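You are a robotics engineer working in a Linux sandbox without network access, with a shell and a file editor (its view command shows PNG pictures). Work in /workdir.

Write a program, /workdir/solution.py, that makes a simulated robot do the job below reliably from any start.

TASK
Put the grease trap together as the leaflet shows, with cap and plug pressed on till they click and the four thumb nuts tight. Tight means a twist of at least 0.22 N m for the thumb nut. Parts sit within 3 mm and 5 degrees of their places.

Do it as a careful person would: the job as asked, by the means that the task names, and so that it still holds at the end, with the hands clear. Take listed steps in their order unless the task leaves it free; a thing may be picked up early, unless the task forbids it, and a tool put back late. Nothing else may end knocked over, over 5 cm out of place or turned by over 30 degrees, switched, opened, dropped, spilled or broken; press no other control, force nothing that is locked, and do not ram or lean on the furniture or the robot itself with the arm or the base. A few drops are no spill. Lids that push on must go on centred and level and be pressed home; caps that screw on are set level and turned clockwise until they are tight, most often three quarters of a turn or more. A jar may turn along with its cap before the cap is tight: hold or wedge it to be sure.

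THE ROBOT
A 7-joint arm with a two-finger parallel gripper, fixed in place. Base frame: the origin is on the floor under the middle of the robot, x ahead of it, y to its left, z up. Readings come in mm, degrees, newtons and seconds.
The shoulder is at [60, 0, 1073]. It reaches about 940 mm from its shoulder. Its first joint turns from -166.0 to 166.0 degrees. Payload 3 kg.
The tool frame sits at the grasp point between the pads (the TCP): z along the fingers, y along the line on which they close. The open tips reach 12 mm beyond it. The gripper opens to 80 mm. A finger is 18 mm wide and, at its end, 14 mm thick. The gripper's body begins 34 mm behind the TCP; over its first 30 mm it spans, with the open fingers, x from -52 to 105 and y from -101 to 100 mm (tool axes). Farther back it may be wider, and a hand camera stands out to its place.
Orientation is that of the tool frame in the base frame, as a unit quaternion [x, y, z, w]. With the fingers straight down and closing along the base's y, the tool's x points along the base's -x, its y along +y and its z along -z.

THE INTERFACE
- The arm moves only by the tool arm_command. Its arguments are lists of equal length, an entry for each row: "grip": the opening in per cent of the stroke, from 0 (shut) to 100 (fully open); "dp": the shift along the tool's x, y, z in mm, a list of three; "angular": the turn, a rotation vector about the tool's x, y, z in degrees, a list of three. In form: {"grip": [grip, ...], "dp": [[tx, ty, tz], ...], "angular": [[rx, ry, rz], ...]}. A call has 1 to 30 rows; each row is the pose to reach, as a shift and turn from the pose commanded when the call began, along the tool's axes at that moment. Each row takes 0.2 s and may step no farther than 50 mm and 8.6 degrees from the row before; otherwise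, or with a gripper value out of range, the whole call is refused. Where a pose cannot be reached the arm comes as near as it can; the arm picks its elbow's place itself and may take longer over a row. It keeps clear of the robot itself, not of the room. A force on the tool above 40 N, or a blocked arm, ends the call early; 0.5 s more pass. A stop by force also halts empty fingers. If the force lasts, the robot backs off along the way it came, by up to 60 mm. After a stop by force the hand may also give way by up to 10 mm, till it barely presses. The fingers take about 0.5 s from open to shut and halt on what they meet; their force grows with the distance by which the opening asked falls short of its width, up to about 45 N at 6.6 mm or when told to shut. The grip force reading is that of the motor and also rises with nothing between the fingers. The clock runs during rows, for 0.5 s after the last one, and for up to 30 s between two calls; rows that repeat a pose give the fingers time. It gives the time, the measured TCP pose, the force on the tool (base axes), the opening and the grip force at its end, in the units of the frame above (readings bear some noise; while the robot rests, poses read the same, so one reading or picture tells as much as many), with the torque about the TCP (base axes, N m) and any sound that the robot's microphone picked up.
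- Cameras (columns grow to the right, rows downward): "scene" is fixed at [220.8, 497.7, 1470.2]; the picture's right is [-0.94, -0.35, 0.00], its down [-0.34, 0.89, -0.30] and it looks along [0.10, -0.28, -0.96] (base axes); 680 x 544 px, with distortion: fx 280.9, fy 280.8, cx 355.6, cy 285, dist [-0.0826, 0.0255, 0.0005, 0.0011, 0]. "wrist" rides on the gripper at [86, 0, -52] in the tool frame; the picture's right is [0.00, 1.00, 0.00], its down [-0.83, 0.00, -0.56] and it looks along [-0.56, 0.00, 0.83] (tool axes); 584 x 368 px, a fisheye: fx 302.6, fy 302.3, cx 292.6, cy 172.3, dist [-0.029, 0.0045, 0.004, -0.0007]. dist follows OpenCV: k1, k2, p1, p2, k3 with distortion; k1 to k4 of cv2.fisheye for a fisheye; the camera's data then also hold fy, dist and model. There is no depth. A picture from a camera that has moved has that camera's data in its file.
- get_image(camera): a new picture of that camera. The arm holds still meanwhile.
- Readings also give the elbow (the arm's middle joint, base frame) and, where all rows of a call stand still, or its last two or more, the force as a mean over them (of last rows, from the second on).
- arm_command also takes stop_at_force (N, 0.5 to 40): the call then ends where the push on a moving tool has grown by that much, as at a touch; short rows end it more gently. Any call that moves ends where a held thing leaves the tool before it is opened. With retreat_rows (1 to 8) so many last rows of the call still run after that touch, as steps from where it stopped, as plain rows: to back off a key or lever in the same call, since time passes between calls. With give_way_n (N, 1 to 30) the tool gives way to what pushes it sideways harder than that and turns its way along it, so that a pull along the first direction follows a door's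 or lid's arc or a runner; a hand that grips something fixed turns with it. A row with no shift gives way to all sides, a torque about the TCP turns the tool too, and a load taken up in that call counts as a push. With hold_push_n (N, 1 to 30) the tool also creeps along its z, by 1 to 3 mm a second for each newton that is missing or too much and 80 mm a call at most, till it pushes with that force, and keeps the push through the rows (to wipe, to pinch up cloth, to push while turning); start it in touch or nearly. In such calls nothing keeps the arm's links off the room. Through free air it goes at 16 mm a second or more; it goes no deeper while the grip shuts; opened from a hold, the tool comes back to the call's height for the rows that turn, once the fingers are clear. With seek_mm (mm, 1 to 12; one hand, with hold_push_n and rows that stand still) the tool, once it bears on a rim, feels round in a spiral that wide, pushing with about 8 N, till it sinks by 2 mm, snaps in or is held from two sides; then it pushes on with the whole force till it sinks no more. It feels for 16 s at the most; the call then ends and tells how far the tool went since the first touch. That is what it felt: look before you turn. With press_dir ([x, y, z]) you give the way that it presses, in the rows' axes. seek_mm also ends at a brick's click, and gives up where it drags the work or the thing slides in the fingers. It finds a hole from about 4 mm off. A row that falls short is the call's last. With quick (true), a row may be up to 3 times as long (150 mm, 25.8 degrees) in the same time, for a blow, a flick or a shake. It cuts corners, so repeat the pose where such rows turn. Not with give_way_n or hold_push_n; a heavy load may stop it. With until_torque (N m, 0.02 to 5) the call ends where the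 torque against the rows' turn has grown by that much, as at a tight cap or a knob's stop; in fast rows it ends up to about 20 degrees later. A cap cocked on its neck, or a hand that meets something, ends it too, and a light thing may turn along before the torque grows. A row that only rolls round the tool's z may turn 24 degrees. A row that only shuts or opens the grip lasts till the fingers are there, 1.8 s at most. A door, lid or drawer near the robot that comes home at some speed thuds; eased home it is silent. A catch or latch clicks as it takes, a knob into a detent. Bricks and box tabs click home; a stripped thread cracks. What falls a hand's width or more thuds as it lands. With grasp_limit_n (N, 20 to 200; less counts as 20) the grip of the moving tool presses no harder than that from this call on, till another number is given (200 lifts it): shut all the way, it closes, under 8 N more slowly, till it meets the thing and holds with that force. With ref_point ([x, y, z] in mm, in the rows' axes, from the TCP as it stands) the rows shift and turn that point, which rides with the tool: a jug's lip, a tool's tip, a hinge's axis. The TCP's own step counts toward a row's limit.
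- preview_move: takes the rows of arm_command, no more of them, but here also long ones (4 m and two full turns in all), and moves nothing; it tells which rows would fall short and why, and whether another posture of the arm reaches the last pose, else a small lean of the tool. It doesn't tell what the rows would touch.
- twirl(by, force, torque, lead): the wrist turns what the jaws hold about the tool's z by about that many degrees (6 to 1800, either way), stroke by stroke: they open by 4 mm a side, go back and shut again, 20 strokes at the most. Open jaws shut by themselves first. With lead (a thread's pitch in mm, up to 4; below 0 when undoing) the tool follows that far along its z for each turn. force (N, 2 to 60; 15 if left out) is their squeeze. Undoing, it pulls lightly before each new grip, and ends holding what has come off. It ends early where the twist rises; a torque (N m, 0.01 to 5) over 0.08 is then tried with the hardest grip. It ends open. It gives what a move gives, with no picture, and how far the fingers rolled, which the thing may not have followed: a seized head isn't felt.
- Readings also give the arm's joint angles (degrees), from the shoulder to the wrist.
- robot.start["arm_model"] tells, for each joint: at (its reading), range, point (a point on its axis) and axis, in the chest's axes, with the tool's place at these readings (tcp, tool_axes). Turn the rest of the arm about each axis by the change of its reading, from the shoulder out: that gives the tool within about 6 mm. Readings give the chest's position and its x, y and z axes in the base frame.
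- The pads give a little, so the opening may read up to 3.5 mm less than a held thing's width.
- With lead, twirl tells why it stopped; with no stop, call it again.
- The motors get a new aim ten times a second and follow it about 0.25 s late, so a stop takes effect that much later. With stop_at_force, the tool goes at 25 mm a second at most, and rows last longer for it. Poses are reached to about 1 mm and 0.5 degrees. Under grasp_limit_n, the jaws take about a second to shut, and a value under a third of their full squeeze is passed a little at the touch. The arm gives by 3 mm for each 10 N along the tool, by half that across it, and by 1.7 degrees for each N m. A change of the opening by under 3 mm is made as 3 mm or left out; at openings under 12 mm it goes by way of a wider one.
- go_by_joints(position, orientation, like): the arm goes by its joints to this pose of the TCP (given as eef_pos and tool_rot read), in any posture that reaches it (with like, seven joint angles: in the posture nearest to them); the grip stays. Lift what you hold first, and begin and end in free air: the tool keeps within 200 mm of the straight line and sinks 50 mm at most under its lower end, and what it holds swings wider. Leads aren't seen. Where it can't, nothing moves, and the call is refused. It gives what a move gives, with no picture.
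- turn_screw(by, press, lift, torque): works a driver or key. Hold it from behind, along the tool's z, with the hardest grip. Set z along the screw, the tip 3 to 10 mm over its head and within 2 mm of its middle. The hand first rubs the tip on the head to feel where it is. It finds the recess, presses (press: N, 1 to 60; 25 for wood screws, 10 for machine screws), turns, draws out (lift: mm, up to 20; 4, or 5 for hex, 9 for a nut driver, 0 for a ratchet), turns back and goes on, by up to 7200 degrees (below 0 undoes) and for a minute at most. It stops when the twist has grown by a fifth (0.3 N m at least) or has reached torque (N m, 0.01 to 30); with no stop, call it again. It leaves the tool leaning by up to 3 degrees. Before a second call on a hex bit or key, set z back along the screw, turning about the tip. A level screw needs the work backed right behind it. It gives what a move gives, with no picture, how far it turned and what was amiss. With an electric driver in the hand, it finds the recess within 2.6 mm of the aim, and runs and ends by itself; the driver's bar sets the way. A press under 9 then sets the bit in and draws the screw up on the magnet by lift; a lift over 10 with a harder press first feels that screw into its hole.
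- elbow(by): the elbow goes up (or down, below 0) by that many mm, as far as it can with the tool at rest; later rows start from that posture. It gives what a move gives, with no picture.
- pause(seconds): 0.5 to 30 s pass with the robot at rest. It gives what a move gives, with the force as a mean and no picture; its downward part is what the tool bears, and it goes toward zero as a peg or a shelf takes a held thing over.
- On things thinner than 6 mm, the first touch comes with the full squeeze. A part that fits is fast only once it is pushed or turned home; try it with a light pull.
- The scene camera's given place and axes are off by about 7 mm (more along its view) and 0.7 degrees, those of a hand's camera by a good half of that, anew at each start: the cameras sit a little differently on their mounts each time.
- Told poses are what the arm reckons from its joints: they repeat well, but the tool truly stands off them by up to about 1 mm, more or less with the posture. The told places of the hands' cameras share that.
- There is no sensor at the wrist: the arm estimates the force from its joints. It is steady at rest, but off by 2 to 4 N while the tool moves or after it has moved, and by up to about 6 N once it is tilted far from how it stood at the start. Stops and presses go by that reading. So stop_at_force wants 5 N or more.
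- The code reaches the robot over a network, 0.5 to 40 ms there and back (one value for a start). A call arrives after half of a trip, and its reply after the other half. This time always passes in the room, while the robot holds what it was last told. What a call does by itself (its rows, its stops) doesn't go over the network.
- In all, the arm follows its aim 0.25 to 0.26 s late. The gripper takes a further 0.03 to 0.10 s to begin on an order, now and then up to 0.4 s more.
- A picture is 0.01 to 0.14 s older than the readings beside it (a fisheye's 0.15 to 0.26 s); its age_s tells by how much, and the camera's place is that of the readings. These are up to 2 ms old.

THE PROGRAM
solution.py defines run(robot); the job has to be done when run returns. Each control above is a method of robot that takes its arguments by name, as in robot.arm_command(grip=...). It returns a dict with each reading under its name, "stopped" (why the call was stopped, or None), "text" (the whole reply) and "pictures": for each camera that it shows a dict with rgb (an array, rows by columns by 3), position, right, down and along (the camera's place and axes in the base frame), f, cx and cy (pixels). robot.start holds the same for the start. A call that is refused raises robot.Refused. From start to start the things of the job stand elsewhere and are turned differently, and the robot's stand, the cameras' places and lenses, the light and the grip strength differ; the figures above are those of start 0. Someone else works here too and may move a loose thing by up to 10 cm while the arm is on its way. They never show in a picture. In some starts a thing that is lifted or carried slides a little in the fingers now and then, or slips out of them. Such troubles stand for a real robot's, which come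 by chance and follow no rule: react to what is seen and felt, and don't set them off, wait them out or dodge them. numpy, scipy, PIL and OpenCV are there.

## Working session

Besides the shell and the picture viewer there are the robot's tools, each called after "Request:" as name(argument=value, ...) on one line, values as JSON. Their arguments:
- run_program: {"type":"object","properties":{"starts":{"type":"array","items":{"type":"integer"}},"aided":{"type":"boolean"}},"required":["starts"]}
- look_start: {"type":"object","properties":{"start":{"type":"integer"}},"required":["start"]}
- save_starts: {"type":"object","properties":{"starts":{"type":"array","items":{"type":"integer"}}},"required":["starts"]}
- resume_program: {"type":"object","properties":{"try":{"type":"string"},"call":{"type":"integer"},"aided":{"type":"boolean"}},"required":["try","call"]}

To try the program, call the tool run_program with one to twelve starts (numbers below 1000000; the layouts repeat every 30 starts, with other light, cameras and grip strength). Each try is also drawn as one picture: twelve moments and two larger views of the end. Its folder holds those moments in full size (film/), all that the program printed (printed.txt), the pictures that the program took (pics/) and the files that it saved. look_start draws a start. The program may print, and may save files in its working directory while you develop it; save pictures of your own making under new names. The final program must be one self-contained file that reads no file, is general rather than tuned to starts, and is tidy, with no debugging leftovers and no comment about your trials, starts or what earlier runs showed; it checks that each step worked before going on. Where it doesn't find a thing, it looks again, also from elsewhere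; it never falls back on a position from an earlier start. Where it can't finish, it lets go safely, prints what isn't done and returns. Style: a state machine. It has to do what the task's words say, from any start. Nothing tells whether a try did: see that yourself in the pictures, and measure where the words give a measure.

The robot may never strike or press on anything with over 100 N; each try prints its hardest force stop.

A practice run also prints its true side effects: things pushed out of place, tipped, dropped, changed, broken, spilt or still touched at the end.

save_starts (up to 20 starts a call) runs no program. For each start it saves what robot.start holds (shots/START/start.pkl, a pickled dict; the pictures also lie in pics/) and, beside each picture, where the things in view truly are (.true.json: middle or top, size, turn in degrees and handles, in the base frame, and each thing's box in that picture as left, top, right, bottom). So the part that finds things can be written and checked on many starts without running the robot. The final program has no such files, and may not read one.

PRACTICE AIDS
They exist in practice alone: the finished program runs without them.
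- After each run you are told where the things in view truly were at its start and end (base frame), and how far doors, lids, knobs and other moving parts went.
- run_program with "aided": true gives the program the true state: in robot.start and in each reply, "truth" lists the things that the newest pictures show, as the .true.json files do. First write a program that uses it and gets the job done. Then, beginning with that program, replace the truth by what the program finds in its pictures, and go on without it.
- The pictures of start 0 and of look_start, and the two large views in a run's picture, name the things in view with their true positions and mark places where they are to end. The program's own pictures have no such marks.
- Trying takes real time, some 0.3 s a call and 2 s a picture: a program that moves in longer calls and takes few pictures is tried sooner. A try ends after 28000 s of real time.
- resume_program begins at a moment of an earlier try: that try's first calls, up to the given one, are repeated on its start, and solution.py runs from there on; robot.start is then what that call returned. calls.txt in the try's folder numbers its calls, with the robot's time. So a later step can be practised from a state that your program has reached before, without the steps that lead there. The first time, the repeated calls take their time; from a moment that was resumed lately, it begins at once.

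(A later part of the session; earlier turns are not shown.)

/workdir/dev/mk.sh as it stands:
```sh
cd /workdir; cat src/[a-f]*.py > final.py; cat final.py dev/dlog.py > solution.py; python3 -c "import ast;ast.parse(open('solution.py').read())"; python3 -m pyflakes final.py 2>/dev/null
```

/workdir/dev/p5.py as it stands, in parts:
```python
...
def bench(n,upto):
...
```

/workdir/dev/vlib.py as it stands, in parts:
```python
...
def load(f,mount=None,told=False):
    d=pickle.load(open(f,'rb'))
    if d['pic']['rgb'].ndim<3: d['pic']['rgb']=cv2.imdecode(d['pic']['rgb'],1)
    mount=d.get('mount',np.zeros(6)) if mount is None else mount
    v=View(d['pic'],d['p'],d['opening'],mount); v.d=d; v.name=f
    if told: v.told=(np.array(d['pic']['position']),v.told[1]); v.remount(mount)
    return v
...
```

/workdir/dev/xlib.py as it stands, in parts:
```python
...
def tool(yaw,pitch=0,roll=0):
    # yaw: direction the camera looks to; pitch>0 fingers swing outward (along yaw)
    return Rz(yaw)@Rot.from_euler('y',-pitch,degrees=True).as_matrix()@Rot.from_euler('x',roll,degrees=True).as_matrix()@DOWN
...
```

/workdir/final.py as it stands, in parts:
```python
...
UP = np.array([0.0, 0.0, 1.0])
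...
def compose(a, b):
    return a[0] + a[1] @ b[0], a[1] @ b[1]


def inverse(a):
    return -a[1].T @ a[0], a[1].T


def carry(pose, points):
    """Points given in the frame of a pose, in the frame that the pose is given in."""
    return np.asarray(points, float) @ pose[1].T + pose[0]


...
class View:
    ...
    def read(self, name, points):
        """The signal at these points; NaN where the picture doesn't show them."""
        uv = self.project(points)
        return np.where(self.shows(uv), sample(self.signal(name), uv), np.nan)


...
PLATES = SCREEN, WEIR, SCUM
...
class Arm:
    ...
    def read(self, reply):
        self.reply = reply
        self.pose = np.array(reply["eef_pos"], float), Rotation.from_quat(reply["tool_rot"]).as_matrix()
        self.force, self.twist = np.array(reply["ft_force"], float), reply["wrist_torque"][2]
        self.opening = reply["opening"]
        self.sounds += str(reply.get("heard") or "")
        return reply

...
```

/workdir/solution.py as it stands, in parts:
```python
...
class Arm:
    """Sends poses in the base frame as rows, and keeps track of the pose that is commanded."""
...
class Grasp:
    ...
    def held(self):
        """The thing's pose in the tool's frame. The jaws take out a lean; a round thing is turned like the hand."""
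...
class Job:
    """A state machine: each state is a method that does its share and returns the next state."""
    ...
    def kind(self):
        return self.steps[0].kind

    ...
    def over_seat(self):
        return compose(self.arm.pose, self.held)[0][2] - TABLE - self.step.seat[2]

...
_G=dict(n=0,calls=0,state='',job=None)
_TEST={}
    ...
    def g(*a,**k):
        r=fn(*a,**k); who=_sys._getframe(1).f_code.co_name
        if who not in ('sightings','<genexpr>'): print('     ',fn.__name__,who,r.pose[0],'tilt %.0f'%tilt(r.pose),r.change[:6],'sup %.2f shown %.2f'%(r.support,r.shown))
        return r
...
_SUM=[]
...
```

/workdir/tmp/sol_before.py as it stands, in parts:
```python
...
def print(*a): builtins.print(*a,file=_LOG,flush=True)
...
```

```bash
cd /workdir && cat > tmp/t13.py <<'EOF'
exec(open('dev/vlib.py').read())
V=pickle.load(open('tmp/platebring.pk','rb'))
for f in sorted(glob.glob('runs/05[78]*/v0[0-4]*_bring.pkl')):
    d=pickle.load(open(f,'rb'))
    if 'plate' in d['kind'] and not ('057_start223' in f and f[-13:-10]>'027') and f not in V: V.append(f)
print(len(V))
keep=[]
for f in V:
    v=load(f); d=v.d; k=[k for k in PLATES if k.name==d['kind']][0]
    T=[t for t in (d['truth'] or []) if t['name']==k.name]
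    if not T: continue
    T=T[0]
    nom=compose(v.tool,d['held']); e0=carry(inverse(nom),T['centre'])-UP*69.5
    tt=np.degrees(np.arcsin(min((np.ptp(T['foot_top_z'])-139.2)/150,1))) if T['tilt']<5 else T['tilt']
    if tt>20 or np.abs(e0).max()>50: continue
    keep.append(f)
    if np.abs(e0).max()>3.5 or tt>2.6:
        print(f[5:-10],'T%2.0f'%tt,'plate',e0.round(1),'tool',((np.array(T['centre'])-carry(nom,UP*69.5))@v.tool[1]).round(1),'down in tool',(-UP@v.tool[1]).round(2),'eye',carry(inverse(nom),v.eye).round())
pickle.dump(keep,open('tmp/platebring2.pk','wb')); print(len(keep))
EOF
python3 tmp/t13.py
```

```text
354
020_start105/v025 T 6 plate [ 8.7 -0.6 -0.4] tool [8.5 0.7 1.6] down in tool [-0.13  0.01  0.99] eye [ 72.   2. 191.]
020_start105/v027 T11 plate [11.7  0.2 -1.8] tool [11.2 -0.1  3.7] down in tool [-0.16  0.01  0.99] eye [ 68.   3. 189.]
020_start105/v029 T19 plate [17.5  0.4 -0.3] tool [17.4 -0.1  2. ] down in tool [-0.09  0.02  1.  ] eye [ 71.   3. 183.]
027_start130/v097 T 2 plate [ 3.9 -0.5  1.9] tool [ 4.3  0.4 -0.3] down in tool [-0.37 -0.01  0.93] eye [ 41.  -0. 216.]
027_start130/v099 T 3 plate [11.4  0.2  1.3] tool [11.  -0.3  3.3] down in tool [-0.38  0.01  0.92] eye [ 38.  -0. 218.]
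027_start142/v016 T 0 plate [  0.5   0.1 -16.8] tool [ 0.5 -0.1 16.8] down in tool [0. 0. 1.] eye [ 92.   4. 181.]
033_start145/v022 T 0 plate [ -0.1   0.2 -17.6] tool [ 0.1  0.2 17.6] down in tool [-0.    0.01  1.  ] eye [-90.  -1. 187.]
039_start152/v028 T 1 plate [ -1.   -0.2 -11.5] tool [-1.8  0.2 11.4] down in tool [-0.07 -0.    1.  ] eye [ 76.  -1. 180.]
041_start162/v089 T 7 plate [ 7.6  0.5 -8.5] tool [-9.6  0.5  6. ] down in tool [-0.28 -0.    0.96] eye [-70.   7. 208.]
051_start162/v025 T 5 plate [-4.4 -0.2 -1.1] tool [-4.6  0.2  0.2] down in tool [-0.21 -0.    0.98] eye [ 59.  -6. 202.]
053_start120/v018 T13 plate [-14.8   0.9   2.9] tool [-15.   -0.9   0.5] down in tool [ 0.22 -0.    0.98] eye [ 91.  -0. 164.]
053_start132/v024 T 8 plate [6.2 0.  6.7] tool [-6.7  0.1 -6.2] down in tool [0.08 0.   1.  ] eye [-120.    1.  179.]
053_start137/v017 T13 plate [-13.2   0.8   2. ] tool [-13.3  -0.7   1.1] down in tool [ 0.22 -0.01  0.97] eye [ 95.   1. 158.]
053_start137/v028 T14 plate [15.5  1.   2.4] tool [15.7 -1.1  1.1] down in tool [-0.22 -0.    0.97] eye [ 74.   1. 197.]
054_start210/v021 T-0 plate [ -0.8   0.3 -11.6] tool [-0.8 -0.3 11.6] down in tool [ 0. -0.  1.] eye [ 88.   1. 185.]
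054_start220/v026 T-0 plate [ -6.3   1.5 -15. ] tool [-11.   -1.5  12. ] down in tool [-0.35 -0.    0.94] eye [ 47.  -3. 214.]
058_start232/v045 T 3 plate [-0.5 -0.4 -4.2] tool [ 0.2 -0.4  4.2] down in tool [-0.07 -0.    1.  ] eye [-78.  -0. 181.]
340
```

```bash
cd /workdir && grep -n -A70 "bring scum" runs/054_start220/log.txt | cut -c1-210 | head -120; head -c 1500 runs/054_start220/calls.txt; cat src/d_arm.py
```

```text
89:[228s c93 328r] bring scum plate held [-30.9   0.  130. ] open 3.2 F [-0.5  1.4 -2.2]
90-    look v026_bring [ 577.4  462.3 1068.2] spin 183 err [-1.8 -1.9  0.5] q3 32.0
91-      truth held [-6.4  1.6 54.5] 1 scum plate
92-      fit measure_held [-0.3 -0.  -5.4  0.1  3.1  0.4] sup 0.46 shown 0.41
93-      fit measure_held [ 0.  -0.1 -0.1  0.3  0.   0.1] sup 0.50 shown 0.38
94-      fit measure_held [-0.2 -0.  -4.6  0.1  2.3  0.6] sup 0.42 shown 0.44
95-      fit measure_held [-0.  -0.1 -0.1  0.3  0.2 -0.2] sup 0.50 shown 0.38
96-      fit measure_held [-0.4  1.  -0.6  0.6  1.2  1.1] sup 1.00 shown 0.44
97-      fit track_trap [ 0.7  0.4  0.   0.   0.  -0. ] sup 0.96 shown 0.91
98-[234s c97 334r] insert scum plate 
99-      >> 249.0 [568.2 453.6 947.8] [-0.1  2.2  0.9] open 3.2 ['the tool went since the first touch: [-7.1, -6.7, -19.9]', 'stopped in row 5: it sank and bears again, or is held from two sides; the commanded 
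100-[254s c105 357r] draw_out scum plate over 70.7 F [-0.8  3.1  1.1] xy [ 7.2 -0.6]
101-    look v027_draw_out [ 502.6  465.  1079.5] spin 0 err [ 0.9 -0.1  0.3] q3 18.4
102-      truth held [25.1 -2.1 69.4] 2 scum plate
103-      fit track_trap [ 0. -0.  0.  0.  0.  0.] sup 0.86 shown 0.90
104:[266s c109 368r] bring scum plate held [-51.5  -1.  123.9] open 3.0 F [ 2.1  1.6 -1.5]
105-    look v028_bring [ 577.2  462.7 1067.8] spin 182 err [ 0.3 -0.4 -0.2] q3 34.5
106-      truth held [24.1 -0.8 69.2] 29 scum plate
107-      fit measure_held [ 0.2  0.7  1.3  0.   0.6 -0.2] sup 0.77 shown 0.44
108-      fit track_trap [ 0.8  0.2  0.   0.   0.  -0.1] sup 0.93 shown 0.80
109-[275s c113 376r] insert scum plate 
110-      >> 287.9 [573.8 456.4 950.6] [ 0.6  2.5 -0.3] open 3.0 ['the tool went since the first touch: [-2.6, -4.2, -7.1]', 'stopped in row 5: it sank and bears again, or is held from two sides; the commanded 
111-[291s c120 394r] lost scum plate at [574.2 456.7 949.6] local [ 58.8 -24.2 209.6]
112-    look v029_lost [ 522.9  411.  1079.9] spin 0 err [ 1.   0.8 -0.1] q3 10.9
113-      truth screen plate [516.0, 549.0, 818.0] tilt 0 local [-47.7  -0.4  78. ]
114-      truth weir plate [553.0, 513.0, 818.0] tilt 0 local [ 3.9  0.5 78. ]
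115-      truth scum plate [587.0, 472.0, 825.0] tilt 90 local [57.  -4.3 85. ]
116-      noted wash(618,258)0.54 bask(797,133)0.09 bask(793,170)0.04 thum(637,331)0.31 wash(836,137)0.19 thum(742,216)0.17
117-[301s c125 404r] check scum plate sounds 
118-    look v030_check [ 562.8  484.4 1009.1] spin -62 err [ 0.7  0.6 -0.9] q3 4.3
119-      truth screen plate [516.0, 549.0, 818.0] tilt 0 local [-47.7  -0.4  78. ]
120-      truth weir plate [553.0, 513.0, 818.0] tilt 0 local [ 3.9  0.5 78. ]
121-      truth scum plate [587.0, 472.0, 825.0] tilt 90 local [57.  -4.3 85. ]
122-      fit track_trap [-1.2  0.   0.   0.   0.   0.3] sup 0.80 shown 0.62
123-      fit_part shows_seated [590.2 474.2 748. ] tilt 0 [-0.8 -1.   0.   0.   0.  -0.3] sup 0.11 shown 1.00
124-    look v031_check [ 588.8  445.9 1009.7] spin 47 err [ 0.4  0.4 -0.3] q3 17.6
125-      truth screen plate [516.0, 549.0, 818.0] tilt 0 local [-46.5  -0.2  78. ]
126-      truth weir plate [553.0, 513.0, 818.0] tilt 0 local [ 5.1  0.4 78. ]
127-      truth scum plate [587.0, 472.0, 825.0] tilt 90 local [58.1 -4.6 85. ]
128-      fit track_trap [ 0.9  0.1  0.   0.   0.  -0. ] sup 0.89 shown 0.81
129-      fit_part shows_seated [590.9 475.  748. ] tilt 0 [ 0.2 -0.1 -0.   0.   0.  -0. ] sup 0.02 shown 1.00
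130-    look v032_check [ 610.8  452.6 1010.5] spin 92 err [0.1 0.1 0.5] q3 2.1
131-      truth screen plate [516.0, 549.0, 818.0] tilt 0 local [-47.4  -0.3  78. ]
132-      truth weir plate [553.0, 513.0, 818.0] tilt 0 local [ 4.2  0.3 78. ]
133-      truth scum plate [587.0, 472.0, 825.0] tilt 90 local [57.2 -4.7 85. ]
134-      fit track_trap [-0.3  0.   0.   0.   0.   0.1] sup 0.93 shown 0.67
135-      fit_part shows_seated [591.3 478.1 748.3] tilt 0 [ 2.6  1.5  0.3  0.   0.  -0.5] sup 0.25 shown 1.00
136-    look v033_check [ 568.2  455.2 1009.3] spin 0 err [ 0.   0.  -0.7] q3 -11.6
137-      truth screen plate [516.0, 549.0, 818.0] tilt 0 local [-47.1  -0.3  78. ]
138-      truth weir plate [553.0, 513.0, 818.0] tilt 0 local [ 4.5  0.3 78. ]
139-      truth scum plate [587.0, 472.0, 825.0] tilt 90 local [57.5 -4.8 85. ]
140-      fit track_trap [-0.3 -0.1  0.   0.   0.  -0.1] sup 0.74 shown 0.89
141-[321s c136 420r] retake scum plate 
142-    look v034_retake [ 501.2  464.8 1060.2] spin -0 err [ 0.1 -0.5  0.2] q3 -9.6
143-      truth screen plate [516.0, 549.0, 818.0] tilt 0 local [-46.8  -0.2  78. ]
144-      truth weir plate [553.0, 513.0, 818.0] tilt 0 local [ 4.8  0.5 78. ]
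145-      truth scum plate [587.0, 472.0, 825.0] tilt 90 local [57.8 -4.5 85. ]
146-      fit track_trap [ 0. -0.  0.  0.  0. -0.] sup 0.86 shown 1.00
147-    look v035_retake [ 567.8  454.4 1040.2] spin 0 err [ 0.3 -0.2  0.2] q3 -10.7
148-      truth screen plate [516.0, 549.0, 818.0] tilt 0 local [-47.    0.1  78. ]
149-      truth weir plate [553.0, 513.0, 818.0] tilt 0 local [ 4.6  0.9 78. ]
150-      truth scum plate [587.0, 472.0, 825.0] tilt 90 local [57.7 -3.9 85. ]
151-    look v036_retake [ 609.7  452.  1040. ] spin 92 err [-0.2 -0.3  0. ] q3 1.2
152-      truth screen plate [516.0, 549.0, 818.0] tilt 0 local [-47.    0.1  78. ]
153-      truth weir plate [553.0, 513.0, 818.0] tilt 0 local [ 4.6  0.9 78. ]
154-      truth scum plate [587.0, 472.0, 825.0] tilt 90 local [57.7 -3.9 85. ]
155-      fit_part seat_fits [598.9 477.9 742.7] tilt 2 [ 8.7 -4.1 -5.3 -1.2 -1.6 -0. ] sup 0.48 shown 1.00
156-      fit_part seat_fits [597.7 477.6 763.1] tilt 2 [ 7.7 -3.5  4.1 -1.4 -1.3 -0.2] sup 0.62 shown 1.00
157-      fit_part seat_fits [597.7 477.5 763.2] tilt 2 [ 7.6 -3.5 -6.8 -1.3 -1.3 -0.2] sup 0.63 shown 1.00
158-      fit_part seat_fits [597.5 478.  779.2] tilt 2 [ 7.8 -3.  -1.8 -1.5 -1.5  0.2] sup 0.39 shown 1.00
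159-      fit_part seat_fits [598.5 477.5 790.7] tilt 3 [ 8.2 -4.1 -1.3 -2.2 -1.9  0.1] sup 0.42 shown 1.00
160-      fit_part seat_fits [598.4 477.6 802.8] tilt 3 [ 8.2 -3.9 -0.2 -2.5 -2.1  0.1] sup 0.39 shown 0.99
161-      fit_part seat_fits [599.9 481.2 816.2] tilt 8 [11.8 -2.5  2.2 -2.2 -7.3  0.3] sup 0.36 shown 0.98
162-      fit_part seat_fits [595.3 482.4 826.3] tilt 7 [ 9.4  1.7  1.3 -0.7 -7.3  0.4] sup 0.37 shown 0.95
163-      fit_part seat_fits [603.1 480.7 836.3] tilt 11 [13.6 -5.1  0.3 -4.  -9.8  0.2] sup 0.33 shown 0.93
164-      fit_part seat_fits [591.5 471.4 846.9] tilt 4 [-1.1 -3.5 -0.1 -3.3 -1.3  0.2] sup 0.23 shown 0.87
165-      fit_part seat_fits [588.8 473.9 857.6] tilt 2 [-1.3  0.2 -0.4  0.  -2.3 -1.7] sup 0.13 shown 0.91
166-      fit_part seat_fits [586.8 473.5 869.2] tilt 1 [-3.   1.4  0.2  0.6 -0.6 -1.1] sup 0.09 shown 0.88
167-      fit_part seat_fits [589.2 474.1 882.4] tilt 3 [-0.9  0.1  2.4 -0.5 -3.3 -1.2] sup 0.22 shown 0.82
168-      fit_part seat_fits [587.2 473.  892.4] tilt 1 [-3.1  0.7  1.4  0.4 -0.8 -1.3] sup 0.18 shown 0.79
169-      fit_part seat_fits [588.2 475.6 901. ] tilt 1 [-0.5  1.8 -1.   1.1 -0.9 -0.6] sup 0.06 shown 0.65
170-      fit_part seat_fits [587.9 475.8 913. ] tilt 2 [-0.6  2.2  0.   1.3 -1.5 -0.7] sup 0.08 shown 0.55
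171-      fit_part seat_fits [588.3 474.2 924. ] tilt 0 [-1.5  0.8  0.   0.5 -0.1 -0.5] sup 0.10 shown 0.48
172-      noted bask(805,170)0.17 wash(837,138)0.31
173-      noted wash(404,335)0.62 thum(297,408)1.22 thum(320,392)0.03
174-[328s c142 468r] approach scum plate at [596.4 478.  763.1] tilt 1 pitch -4 roll 0 off 0 slant 0 swerve 0 aside False spin 3 room -1
--
182:[372s c149 493r] bring scum plate held [-13.5   0.  130.2] open 4.0 F [-0.4  1.8 -0.1]
183-    look v038_bring [ 589.2  474.2 1066.1] spin 3 err [-0.5 -0.3  0.2] q3 -11.5
184-      truth held [-10.6  -0.   62.8] 88 scum plate
185-      fit measure_held [-4.7  0.2  0.1  0.3  1.7 -0.3] sup 1.00 shown 0.45
186-      fit track_trap [-0.4  0.3  0.   0.   0.   0.2] sup 0.91 shown 0.88
187-[374s c152 496r] insert scum plate 
188-[388s c155 513r] release scum plate over 14.9 F [ 0.7  0.1 -0.5] xy [ 1.6 -0.1]
189-[391s c158 515r] check scum plate sounds 
190-    look v039_check [ 560.7  483.6 1009.6] spin -62 err [-0.8 -1.1 -0.4] q3 -18.1
191-      truth screen plate [516.0, 549.0, 818.0] tilt 0 local [-46.6  -0.1  78. ]
192-      truth weir plate [553.0, 513.0, 818.0] tilt 0 local [ 5.   0.5 78. ]
193-      truth scum plate [585.0, 470.0, 825.0] tilt 90 local [58.1 -7.3 85. ]
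194-      fit track_trap [ 0.   0.3  0.   0.   0.  -0.1] sup 0.80 shown 0.62
195-      fit_part shows_seated [590.6 474.7 747.3] tilt 0 [-0.2 -0.9 -0.7  0.   0.  -0.3] sup 0.17 shown 1.00
196-    look v040_check [ 588.4  445.  1009.7] spin 47 err [-0.1 -0.6 -0.3] q3 -3.5
197-      truth screen plate [516.0, 549.0, 818.0] tilt 0 local [-46.6  -0.4  78. ]
198-      truth weir plate [553.0, 513.0, 818.0] tilt 0 local [ 5.   0.3 78. ]
199-      truth scum plate [585.0, 470.0, 825.0] tilt 90 local [58.  -7.5 85. ]
200-      fit track_trap [ 0.6 -0.1  0.   0.   0.   0.1] sup 0.86 shown 0.81
201-      fit_part shows_seated [590.6 475.1 748. ] tilt 0 [ 0.1 -0.  -0.   0.   0.  -0. ] sup 0.02 shown 1.00
202-    look v041_check [ 610.5  451.8 1009.9] spin 92 err [-0.1 -1.  -0.1] q3 1.7
203-      truth screen plate [516.0, 549.0, 818.0] tilt 0 local [-47.2  -0.3  78. ]
204-      truth weir plate [553.0, 513.0, 818.0] tilt 0 local [ 4.5  0.3 78. ]
205-      truth scum plate [585.0, 470.0, 825.0] tilt 90 local [57.5 -7.5 85. ]
206-      fit track_trap [0.1 0.1 0.  0.  0.  0. ] sup 0.94 shown 0.67
207-      fit_part shows_seated [591.6 478.3 748. ] tilt 0 [ 2.9  1.6 -0.   0.   0.  -0.5] sup 0.25 shown 1.00
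208-    look v042_check [ 567.7  454.1 1009.6] spin -0 err [-0.6 -1.  -0.4] q3 -9.6
209-      truth screen plate [516.0, 549.0, 818.0] tilt 0 local [-47.2  -0.4  78. ]
210-      truth weir plate [553.0, 513.0, 818.0] tilt 0 local [ 4.4  0.2 78. ]
211-      truth scum plate [585.0, 470.0, 825.0] tilt 90 local [57.4 -7.7 85. ]
212-      fit track_trap [-0.1 -0.2  0.   0.   0.  -0.1] sup 0.72 shown 0.89
213-[406s c166 527r] retake scum plate 
214-    look v043_retake [ 500.9  464.1 1059.9] spin 0 err [-0.4 -1.  -0.1] q3 -7.5
1 4.8 s arm_command
2 5.5 s arm_command
3 7.1 s go_by_joints
4 8.0 s arm_command
5 8.0 s get_image
6 10.4 s arm_command
7 10.5 s get_image
8 12.9 s arm_command
9 13.6 s arm_command
10 15.0 s go_by_joints
11 15.9 s arm_command
12 16.0 s get_image
13 18.4 s arm_command
14 18.4 s get_image
15 20.9 s arm_command
16 21.6 s arm_command
17 23.0 s go_by_joints
18 23.9 s arm_command
19 24.0 s get_image
20 26.6 s arm_command
21 26.6 s get_image
22 29.7 s arm_command
23 29.7 s get_image
24 32.8 s arm_command
25 33.5 s arm_command
26 35.2 s go_by_joints
27 36.1 s arm_command
28 36.1 s get_image
29 40.4 s arm_command
30 40.4 s get_image
31 47.0 s arm_command
32 48.0 s arm_command
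33 48.0 s get_image
34 52.0 s arm_command
35 52.0 s get_image
36 53.7 s arm_command
37 53.7 s get_image
38 77.4 s arm_command
39 77.4 s get_image
40 81.4 s arm_command
41 81.4 s get_image
42 91.7 s arm_command
43 98.6 s arm_command
44 98.6 s get_image
45 102.7 s arm_command
46 103.7 s arm_command
47 108.0 s arm_command
48 110.7 s arm_command
49 114.2 s arm_command
50 114.2 s get_image
51 115.2 s arm_command
52 121.7 s arm_command
53 128.2 s arm_command
54 129.9 s arm_command
55 130.7 s arm_command
56 131.6 s arm_command
57 132.7 s arm_command
58 136.0 s arm_command
59 136.1 s get_image
60 139.6 s arm_command
61 139.6 s get_image
62 143.6 s arm_command
63 143.6 s get_image
64 152.3 s arm_command
65 159.2 s arm_command
66 159.2 s get_image
67 163.3 s arm_command
68 164.2 s arm_command
69 167.5 s arm_command
70 170.
# ---------------------------------------------------------------- the arm

SHOULDER = np.array([60.0, 0.0, 1073.0])
FINGERS_DOWN = np.diag([-1.0, 1.0, -1.0])
UPPER_ARM, FOREARM = 326.6, 392.8
WRIST_BACK, WRIST_SIDE = 207.0, 88.0    # from the TCP to the point where the wrist joints cross
WRIST_NEAR, WRIST_FAR = 215.0, 716.5    # how far from the shoulder that point can be
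SPIN_RANGE = (-113.0, 203.0)            # the hand's heading, counted from straight outwards
STROKE = 80.0
SHORT = "out of reach"                  # what a reply says of a row that fell short


def hand_axes(heading, pitch=0.0, roll=0.0):
    """Fingers down, the camera looking towards heading; pitch swings the tips that way, roll to its left."""
    return yawed(heading) @ turn([roll, 0, 0]) @ turn([0, -pitch, 0]) @ FINGERS_DOWN


def azimuth(p):
    return bearing(p - SHOULDER)


def wrist_distance(pose):
    back = pose[0] - WRIST_BACK * pose[1][:, 2] - SHOULDER
    along = back @ pose[1][:, 2]
    return float(np.hypot(along, np.sqrt(max(back @ back - along ** 2, 0.0)) - WRIST_SIDE))


def to_polar(pose):
    """A pose as azimuth, radius, height, spin and lean, in which a straight line is a good way to go."""
    angle = azimuth(pose[0])
    axes = yawed(-angle) @ pose[1] @ FINGERS_DOWN
    hinge = np.cross(UP, axes[:, 2])
    size = np.linalg.norm(hinge)
    lean = hinge * np.degrees(np.arctan2(size, axes[2, 2])) / max(size, 1e-9)
    spin = wrap(bearing((turn(-lean) @ axes)[:, 0]), -135.0)
    return np.array([angle, apart(pose[0], SHOULDER), pose[0][2], spin, lean[0], lean[1]])


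def from_polar(c):
    p = at_height(SHOULDER, c[2]) + yawed(c[0])[:, 0] * c[1]
    return p, yawed(c[0]) @ turn([c[4], c[5], 0.0]) @ yawed(c[3]) @ FINGERS_DOWN


def in_reach(pose):
    """The nearer the wrist, the steeper the forearm, and the less the fingers can lean outwards."""
    distance, (spin, _, inwards) = wrist_distance(pose), to_polar(pose)[3:]
    return (WRIST_NEAR <= distance <= WRIST_FAR and SPIN_RANGE[0] <= spin <= SPIN_RANGE[1]
            and inwards >= 10 - distance / 8)


def drawn_in(pose, limit=WRIST_FAR):
    """The pose, brought just as much nearer to the robot as the arm's length asks for."""
    for _ in range(6):
        excess = wrist_distance(pose) - limit
        if excess <= 0:
            break
        pose = shifted(pose, -yawed(azimuth(pose[0]))[:, 0] * (excess + 0.05))
    return pose


def in_steps(way, step, step_angle):
    """Poses along way(0..1), easing in and out, no farther apart than the steps."""
    for count in range(1, 400):
        share = np.arange(count + 1) / count
        if count > 3:
            share = 0.4 * share + 0.3 * (1 - np.cos(np.pi * share))
        poses = [way(s) for s in share]
        if all(np.linalg.norm(b[0] - a[0]) <= step and angle_between(a, b) <= step_angle
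               for a, b in zip(poses, poses[1:])):
            break
    return poses[1:]


def straight(a, b, step=40.0, step_angle=8.0):
    swing = rotvec(a[1].T @ b[1])
    return in_steps(lambda s: (a[0] + (b[0] - a[0]) * s, a[1] @ turn(swing * s)), step, step_angle)


def round_the_robot(a, b, step=45.0):
    first, last = to_polar(a), to_polar(b)
    return in_steps(lambda s: drawn_in(from_polar(first + (last - first) * s)) if 0 < s < 1 else (b if s else a),
                    step, 8.2)


class Slipped(Exception):
    """What the jaws held has left them."""


class Arm:
    """Sends poses in the base frame as rows, and keeps track of the pose that is commanded."""

    def __init__(self, robot):
        self.robot = robot
        self.sounds = ""             # what the microphone has picked up
        self.gap = STROKE
        self.least_opening = 0.0     # shut jaws that read less have lost what they held
        self.read(robot.start)
        self.aim = self.pose

    def read(self, reply):
        self.reply = reply
        self.pose = np.array(reply["eef_pos"], float), Rotation.from_quat(reply["tool_rot"]).as_matrix()
        self.force, self.twist = np.array(reply["ft_force"], float), reply["wrist_torque"][2]
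        self.opening = reply["opening"]
        self.sounds += str(reply.get("heard") or "")
        return reply

    def send(self, poses, **options):
        """Goes through the poses; tells why it didn't get to the last one, or None."""
        poses = straight(self.aim, poses[0], 48.0, 25.0 if options.get("quick") else 8.4) + poses[1:]
        for first in range(0, len(poses), 30):
            rows = poses[first:first + 30]
            origin, axes = self.aim
            reply = self.read(self.robot.arm_command(
                grip=[100.0 * self.gap / STROKE] * len(rows),
                dp=[(axes.T @ (p - origin)).tolist() for p, _ in rows],
                angular=[rotvec(axes.T @ r).tolist() for _, r in rows], **options))
            stopped = reply["stopped"] or (SHORT if SHORT in reply["text"] else None)
            self.aim = self.pose if stopped or "hold_push_n" in options else rows[-1]
            empty = self.opening < self.least_opening or "left the tool" in str(stopped)
            if self.least_opening and not self.gap and empty:
                raise Slipped
            if stopped:
                return stopped
        return None

    def straighten(self, height):
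        """Brings an elbow that has wandered off to a side back over the arm's line, at a height; tells if it did."""
        joints = self.reply["joint angles"]
        if abs(joints[2]) < 20:
            return False
        self.line(drawn_in(shifted(self.aim, UP * max(height - self.aim[0][2], 0.0))))
        angle, _, _, spin, _, _ = to_polar(self.aim)
        like = [angle, joints[1] * np.cos(np.radians(joints[2])), 0.0, joints[3], 0.0, joints[5], -spin]
        try:
            self.read(self.robot.go_by_joints(position=self.aim[0].tolist(), like=like,
                                              orientation=Rotation.from_matrix(self.aim[1]).as_quat().tolist()))
        except self.robot.Refused:
            self.aim = self.pose
        return True

    def line(self, pose, step=40.0, **options):
        return self.send(straight(self.aim, pose, step), **options)

    def along(self, poses, step, **options):
        """Goes through the poses in rows no longer than the step."""
        rows = []
        for a, b in zip([self.aim] + poses, poses):
            swing = rotvec(a[1].T @ b[1])
            count = int(max(np.linalg.norm(b[0] - a[0]) / step, np.linalg.norm(swing) / 8.0)) + 1
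            rows += [(a[0] + (b[0] - a[0]) * k / count, a[1] @ turn(swing * k / count)) for k in range(1, count + 1)]
        return self.send(rows + rows[-1:], **options)

    def grip(self, gap):
        self.gap = gap
        self.send([self.aim])

    def travel(self, pose, height, step=45.0):
        """Up to the height, round the robot, and down to the pose."""
        lift = drawn_in(shifted(self.aim, UP * max(height - self.aim[0][2], 0.0)))
        above = drawn_in(shifted(pose, UP * max(height - pose[0][2], 0.0)))
        poses = []
        for a, b, way in ((self.aim, lift, straight), (lift, above, round_the_robot), (above, pose, straight)):
            if np.linalg.norm(a[0] - b[0]) > 0.2 or not np.allclose(a[1], b[1], atol=2e-3):
                poses += way(a, b, step)
        stopped = self.send(poses + [pose] * 2)
        if np.linalg.norm(self.aim[0] - self.pose[0]) > 1.2 or angle_between(self.aim, self.pose) > 0.8:
            self.aim = self.pose    # an earlier stop has left the commanded pose in doubt; in free air it is this one
        return stopped
```

```bash
cd /workdir && ls tmp/*.py | tail -30; cat tmp/probe2.py | head -40; sed -n 88,98p runs/054_start220/calls.txt; grep -n "class Step" -A42 src/e_plan.py
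```

```text
tmp/c_old.py
tmp/e.py
tmp/e1.py
tmp/e2.py
tmp/e3.py
tmp/e4.py
tmp/e5.py
tmp/e60.py
tmp/final_before_wrap.py
tmp/probe.py
tmp/probe2.py
tmp/s136.py
tmp/sol_before.py
tmp/solution_023.py
tmp/sv.py
tmp/t.py
tmp/t1.py
tmp/t10.py
tmp/t11.py
tmp/t12.py
tmp/t13.py
tmp/t130.py
tmp/t2.py
tmp/t3.py
tmp/t4.py
tmp/t5.py
tmp/t6.py
tmp/t7.py
tmp/t8.py
tmp/t9.py
_TEST.update(only=('screen plate','weir plate','scum plate'))
_mp=Job.measure_plate
_DONE=set()
def measure_plate(self,view):
    old=self.held; r=_mp(self,view); print('      square',r,'moved',self.held[0]-old[0])
    if self.kind.name not in _DONE:
        _DONE.add(self.kind.name)
        seed=int(self.robot.start['pictures']['wrist']['rgb'].astype(int).sum()); g=np.random.default_rng(seed+len(self.bench.done))
        s=float(g.choice([0,0,-8,-16,9])); t=float(g.choice([0,-5,5,-10,10])); _SUM.append(f'[sag{s} tip{t}]')
        self.held=compose((UP*s,turn([0,t,0])),self.held)
        return False
    return r
Job.measure_plate=measure_plate
88 216.8 s get_image
89 220.9 s arm_command
90 221.8 s arm_command
91 225.1 s arm_command
92 227.8 s arm_command
93 231.4 s arm_command
94 231.4 s get_image
95 233.3 s arm_command
96 234.0 s arm_command
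97 240.6 s arm_command
98 242.3 s arm_command
6:class Step:
7-    kind: Kind
8-    seat: tuple              # where the part's foot belongs, in the trap's frame
9-    yaw: float = 0.0
10-    early: float = 0.0       # how far over its seat the part may stand before it is pressed or screwed home
11-    lean: float = 0.0        # how far it may be tilted on its way in
12-    tows: object = None      # the washer, if the pipe only serves to tow one
13-    thread: object = None    # how far a nut has been run down, once it is on its stud
14-    grasp: object = None     # how that nut was taken
15-
16-    @property
17-    def hover(self):
18-        """How far over its seat the part is clear of the whole trap."""
19-        return STUD_Z + 19 - self.seat[2]
20-
21-    def target(self, trap, yaw=0.0):
22-        return compose(trap, (np.array(self.seat, float), yawed(self.yaw + yaw)))
23-
24-
25-def leaflet(trap):
26-    """The steps in their order. The studs go crosswise, the farthest first, while there is most choice of parts."""
27-    studs = np.array(sorted(STUDS, key=lambda stud: -apart(carry(trap, (*stud, 0)), SHOULDER)))[[0, 3, 1, 2]]
28-    return [Step(SCREEN, (-46.3, 0, FLOOR_Z), 90),
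29-            Step(WEIR, (6.2, 0, FLOOR_Z), 90),
30-            Step(SCUM, (57.8, 0, FLOOR_Z), 90),
31-            Step(BASKET, (-92.7, 0, LEDGE_Z), 90, lean=6.0),
32-            Step(PIPE, (SOCKET[0], 0, FLOOR_Z), early=20.0),
33-            Step(CAP, (SOCKET[0], 0, 117.5), early=3.0),
34-            Step(LID, (0, 0, LID_Z)),
35-            Step(PLUG, (PLUG_X, 0, 151.3), early=1.2),
36-            *[Step(WASHER, (*stud, 157.0)) for stud in studs],
37-            *[Step(NUT, (*stud, 166.0), early=7.3) for stud in studs]]
38-
39-
40-# ---------------------------------------------------------------- where the loose things are
41-
42-
43-SURE = 0.35                  # the belief at which a thing counts as found
44-
45-
46-@dataclass(eq=False)
47-class Thing:
48-    kind: Kind
```

```bash
cd /workdir && cat > tmp/probe3.py <<'EOF'

_TEST.update(only=('screen plate','weir plate','scum plate'))
_mp=Job.measure_plate
_DONE=set()
def measure_plate(self,view):
    old=self.held; r=_mp(self,view); print('      square',r,'moved',self.held[0]-old[0])
    if self.kind.name not in _DONE:
        _DONE.add(self.kind.name)
        seed=int(self.robot.start['pictures']['wrist']['rgb'].astype(int).sum()); g=np.random.default_rng(seed+len(self.bench.done))
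        x=float(g.choice([-9,-6,6,9])); _SUM.append(f'[x{x}]')
        self.held=compose(self.held,(np.array([x,0,0]),np.eye(3)))
    return r
Job.measure_plate=measure_plate
_along=Arm.along
def _along2(self,poses,step,**o):
    t0=np.array(self.reply['wrist_torque']); r=_along(self,poses,step,**o)
    if _G['state']=='insert':
        j=_G['job']; ax=j.bench.trap[1]
        print('      along',o,'over %.1f'%j.over_seat(),'F',self.force@ax,'T',(t0@ax).round(2).tolist(),(np.array(self.reply['wrist_torque'])@ax).round(2).tolist(),str(r)[:30])
    return r
Arm.along=_along2
_ins=Job.insert
def insert(self):
    _G['job']=self; return _ins(self)
Job.insert=insert
EOF
sh dev/mk.sh; cat tmp/probe3.py >> solution.py; python3 -c "import ast;ast.parse(open('/workdir/solution.py').read())"
```

```text
(no output)
```

Request:
run_program(starts=[210,211,214,220], aided=true)

```text
start 210: the program ran to its end; ended at 626 s after 223 calls; force stops 0; side effects: none; picture: runs/059_start210/film.png
truly, at the start (base frame, mm): grease trap middle [511.0, 556.0, 828.0], turned -133.0 degrees; screen plate middle [717.0, 416.0, 817.0], turned -22.0 degrees; weir plate middle [689.0, 345.0, 817.0], turned -22.0 degrees; scum plate middle [703.0, 381.0, 817.0], turned -22.0 degrees; strainer basket middle [568.0, 256.0, 779.0], turned -161.0 degrees; dip pipe middle [394.0, 214.0, 799.0], turned -39.0 degrees; trap lid middle [154.0, 715.0, 756.0], turned -143.0 degrees; nylon washer middle [272.0, 575.0, 744.0], turned 125.0 degrees; nylon washer middle [354.0, 346.0, 744.0], turned 147.0 degrees; nylon washer middle [183.0, 435.0, 744.0], turned 64.0 degrees; nylon washer middle [513.0, 96.0, 744.0], turned -177.0 degrees; pipe cap middle [445.0,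 327.0, 753.0], turned 159.0 degrees; sampling plug middle [701.0, 203.0, 752.0], turned 93.0 degrees; thumb nut middle [112.0, 477.0, 753.0], turned 78.0 degrees; thumb nut middle [261.0, 456.0, 753.0], turned 142.0 degrees; thumb nut middle [338.0, 432.0, 753.0], turned -30.0 degrees
truly, at the end (base frame, mm): grease trap middle [511.0, 556.0, 828.0], turned -133.0 degrees; screen plate middle [707.0, 418.0, 832.0], turned -22.0 degrees; weir plate middle [507.0, 551.0, 818.0], turned 136.0 degrees; scum plate middle [471.0, 514.0, 818.0], turned 137.0 degrees; strainer basket middle [568.0, 256.0, 779.0], turned -161.0 degrees; dip pipe middle [394.0, 214.0, 799.0], turned -39.0 degrees; trap lid middle [154.0, 715.0, 756.0], turned -143.0 degrees; nylon washer middle [272.0, 575.0, 744.0], turned 125.0 degrees; nylon washer middle [354.0, 346.0, 744.0], turned 147.0 degrees; nylon washer middle [183.0, 435.0, 744.0], turned 64.0 degrees; nylon washer middle [513.0, 96.0, 744.0], turned -177.0 degrees; pipe cap middle [445.0, 327.0, 753.0], turned 159.0 degrees; sampling plug middle [701.0, 203.0, 752.0], turned 93.0 degrees; thumb nut middle [112.0, 477.0, 753.0], turned 78.0 degrees; thumb nut middle [261.0, 456.0, 753.0], turned 142.0 degrees; thumb nut middle [338.0, 432.0, 753.0], turned -30.0 degrees
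SUMMARY 658 r 625.6 s [x9.0] draw_out:screen draw_out:screen draw_out:screen draw_out:screen draw_out:screen draw_out:screen draw_out:screen STUCK:Stuck('6 attempts to seat it have failed') [x6.0] draw_out:weir [x-9.0] draw_out:scum draw_out:scum lost:scum left 0

start 211: the program ran to its end; ended at 754 s after 323 calls; force stops 0; side effects: none; picture: runs/059_start211/film.png
truly, at the start (base frame, mm): grease trap middle [354.0, 636.0, 828.0], turned -45.0 degrees; screen plate middle [718.0, 501.0, 817.0], turned -73.0 degrees; weir plate middle [645.0, 479.0, 817.0], turned -73.0 degrees; scum plate middle [681.0, 490.0, 817.0], turned -73.0 degrees; strainer basket middle [501.0, 409.0, 779.0], turned 32.0 degrees; dip pipe middle [566.0, 279.0, 799.0], turned 105.0 degrees; trap lid middle [80.0, 815.0, 756.0], turned -133.0 degrees; nylon washer middle [269.0, 430.0, 744.0], turned -48.0 degrees; nylon washer middle [260.0, 499.0, 744.0], turned 144.0 degrees; nylon washer middle [472.0, 195.0, 744.0], turned 153.0 degrees; nylon washer middle [515.0, 751.0, 744.0], turned -41.0 degrees; pipe cap middle [422.0, 332.0, 753.0], turned 152.0 degrees; sampling plug middle [331.0, 340.0, 752.0], turned 136.0 degrees; thumb nut middle [91.0, 597.0, 753.0], turned -105.0 degrees; thumb nut middle [194.0, 575.0, 753.0], turned 105.0 degrees; thumb nut middle [157.0, 522.0, 753.0], turned 157.0 degrees
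truly, at the end (base frame, mm): grease trap middle [354.0, 636.0, 828.0], turned -45.0 degrees; screen plate middle [321.0, 668.0, 817.0], turned -135.0 degrees; weir plate middle [402.0, 587.0, 814.0], turned -101.0 degrees; scum plate middle [681.0, 469.0, 817.0], turned -74.0 degrees; strainer basket middle [501.0, 409.0, 779.0], turned 32.0 degrees; dip pipe middle [566.0, 279.0, 799.0], turned 105.0 degrees; trap lid middle [80.0, 815.0, 756.0], turned -133.0 degrees; nylon washer middle [269.0, 430.0, 744.0], turned -48.0 degrees; nylon washer middle [260.0, 499.0, 744.0], turned 144.0 degrees; nylon washer middle [472.0, 195.0, 744.0], turned 153.0 degrees; nylon washer middle [515.0, 751.0, 744.0], turned -41.0 degrees; pipe cap middle [422.0, 332.0, 753.0], turned 152.0 degrees; sampling plug middle [331.0, 340.0, 752.0], turned 136.0 degrees; thumb nut middle [91.0, 597.0, 753.0], turned -105.0 degrees; thumb nut middle [194.0, 575.0, 753.0], turned 105.0 degrees; thumb nut middle [157.0, 522.0, 753.0], turned 157.0 degrees
SUMMARY 819 r 753.6 s search:screen [x-6.0] lost:screen lost:weir retake:weir [x-9.0] draw_out:weir draw_out:weir draw_out:weir draw_out:weir draw_out:weir draw_out:weir draw_out:weir STUCK:Stuck('6 attempts to seat it have failed') [x-9.0] draw_out:scum draw_out:scum draw_out:scum draw_out:scum draw_out:scum draw_out:scum draw_out:scum STUCK:Stuck('6 attempts to seat it have failed') left 1

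start 214: the program ran to its end; ended at 586 s after 258 calls; force stops 0; side effects: none; picture: runs/059_start214/film.png
truly, at the start (base frame, mm): grease trap middle [352.0, 644.0, 828.0], turned -45.0 degrees; screen plate middle [681.0, 507.0, 817.0], turned -16.0 degrees; weir plate middle [660.0, 434.0, 817.0], turned -16.0 degrees; scum plate middle [670.0, 470.0, 817.0], turned -16.0 degrees; strainer basket middle [495.0, 370.0, 779.0], turned 148.0 degrees; dip pipe middle [637.0, 275.0, 799.0], turned -125.0 degrees; trap lid middle [19.0, 797.0, 756.0], turned -37.0 degrees; nylon washer middle [201.0, 531.0, 744.0], turned -136.0 degrees; nylon washer middle [310.0, 387.0, 744.0], turned -51.0 degrees; nylon washer middle [138.0, 625.0, 744.0], turned -75.0 degrees; nylon washer middle [279.0, 510.0, 744.0], turned 114.0 degrees; pipe cap middle [527.0, 225.0, 753.0], turned -178.0 degrees; sampling plug middle [333.0, 318.0, 752.0], turned -174.0 degrees; thumb nut middle [209.0, 848.0, 753.0], turned -121.0 degrees; thumb nut middle [126.0, 552.0, 753.0], turned 109.0 degrees; thumb nut middle [312.0, 458.0, 753.0], turned -60.0 degrees
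truly, at the end (base frame, mm): grease trap middle [352.0, 644.0, 828.0], turned -45.0 degrees; screen plate middle [320.0, 677.0, 818.0], turned 45.0 degrees; weir plate middle [652.0, 436.0, 817.0], turned -16.0 degrees; scum plate middle [393.0, 603.0, 818.0], turned 45.0 degrees; strainer basket middle [495.0, 370.0, 779.0], turned 148.0 degrees; dip pipe middle [637.0, 275.0, 799.0], turned -125.0 degrees; trap lid middle [19.0, 797.0, 756.0], turned -37.0 degrees; nylon washer middle [201.0, 531.0, 744.0], turned -136.0 degrees; nylon washer middle [310.0, 387.0, 744.0], turned -51.0 degrees; nylon washer middle [138.0, 625.0, 744.0], turned -75.0 degrees; nylon washer middle [279.0, 510.0, 744.0], turned 114.0 degrees; pipe cap middle [527.0, 225.0, 753.0], turned -178.0 degrees; sampling plug middle [333.0, 318.0, 752.0], turned -174.0 degrees; thumb nut middle [209.0, 848.0, 753.0], turned -121.0 degrees; thumb nut middle [126.0, 552.0, 753.0], turned 109.0 degrees; thumb nut middle [312.0, 458.0, 753.0], turned -60.0 degrees
SUMMARY 571 r 586.2 s [x-9.0] draw_out:screen lost:screen [x-9.0] draw_out:weir draw_out:weir draw_out:weir draw_out:weir draw_out:weir draw_out:weir draw_out:weir STUCK:Stuck('6 attempts to seat it have failed') [x-6.0] lost:scum left 0

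start 220: the program ran to its end; ended at 309 s after 132 calls; force stops 0; side effects: none; picture: runs/059_start220/film.png
truly, at the start (base frame, mm): grease trap middle [549.0, 516.0, 828.0], turned -45.0 degrees; screen plate middle [858.0, 389.0, 817.0], turned -17.0 degrees; weir plate middle [836.0, 316.0, 817.0], turned -17.0 degrees; scum plate middle [847.0, 353.0, 817.0], turned -17.0 degrees; strainer basket middle [700.0, 281.0, 779.0], turned 39.0 degrees; dip pipe middle [638.0, 172.0, 799.0], turned 167.0 degrees; trap lid middle [229.0, 731.0, 756.0], turned -119.0 degrees; nylon washer middle [618.0, 258.0, 744.0], turned -144.0 degrees; nylon washer middle [630.0, 96.0, 744.0], turned 132.0 degrees; nylon washer middle [404.0, 334.0, 744.0], turned -81.0 degrees; nylon washer middle [454.0, 399.0, 744.0], turned 179.0 degrees; pipe cap middle [534.0, 214.0, 753.0], turned -82.0 degrees; sampling plug middle [770.0, 170.0, 752.0], turned 163.0 degrees; thumb nut middle [347.0, 476.0, 753.0], turned 61.0 degrees; thumb nut middle [273.0, 512.0, 753.0], turned -174.0 degrees; thumb nut middle [404.0, 431.0, 753.0], turned -12.0 degrees
truly, at the end (base frame, mm): grease trap middle [549.0, 516.0, 828.0], turned -45.0 degrees; screen plate middle [517.0, 548.0, 818.0], turned 45.0 degrees; weir plate middle [553.0, 512.0, 818.0], turned 45.0 degrees; scum plate middle [591.0, 475.0, 818.0], turned 45.0 degrees; strainer basket middle [700.0, 281.0, 779.0], turned 39.0 degrees; dip pipe middle [638.0, 172.0, 799.0], turned 167.0 degrees; trap lid middle [229.0, 731.0, 756.0], turned -119.0 degrees; nylon washer middle [618.0, 258.0, 744.0], turned -144.0 degrees; nylon washer middle [630.0, 96.0, 744.0], turned 132.0 degrees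; nylon washer middle [404.0, 334.0, 744.0], turned -81.0 degrees; nylon washer middle [454.0, 399.0, 744.0], turned 179.0 degrees; pipe cap middle [534.0, 214.0, 753.0], turned -82.0 degrees; sampling plug middle [770.0, 170.0, 752.0], turned 163.0 degrees; thumb nut middle [347.0, 476.0, 753.0], turned 61.0 degrees; thumb nut middle [273.0, 512.0, 753.0], turned -174.0 degrees; thumb nut middle [404.0, 431.0, 753.0], turned -12.0 degrees
SUMMARY 273 r 308.6 s back_off:screen [x6.0] lost:screen [x6.0] lost:weir [x6.0] lost:scum left 0
```

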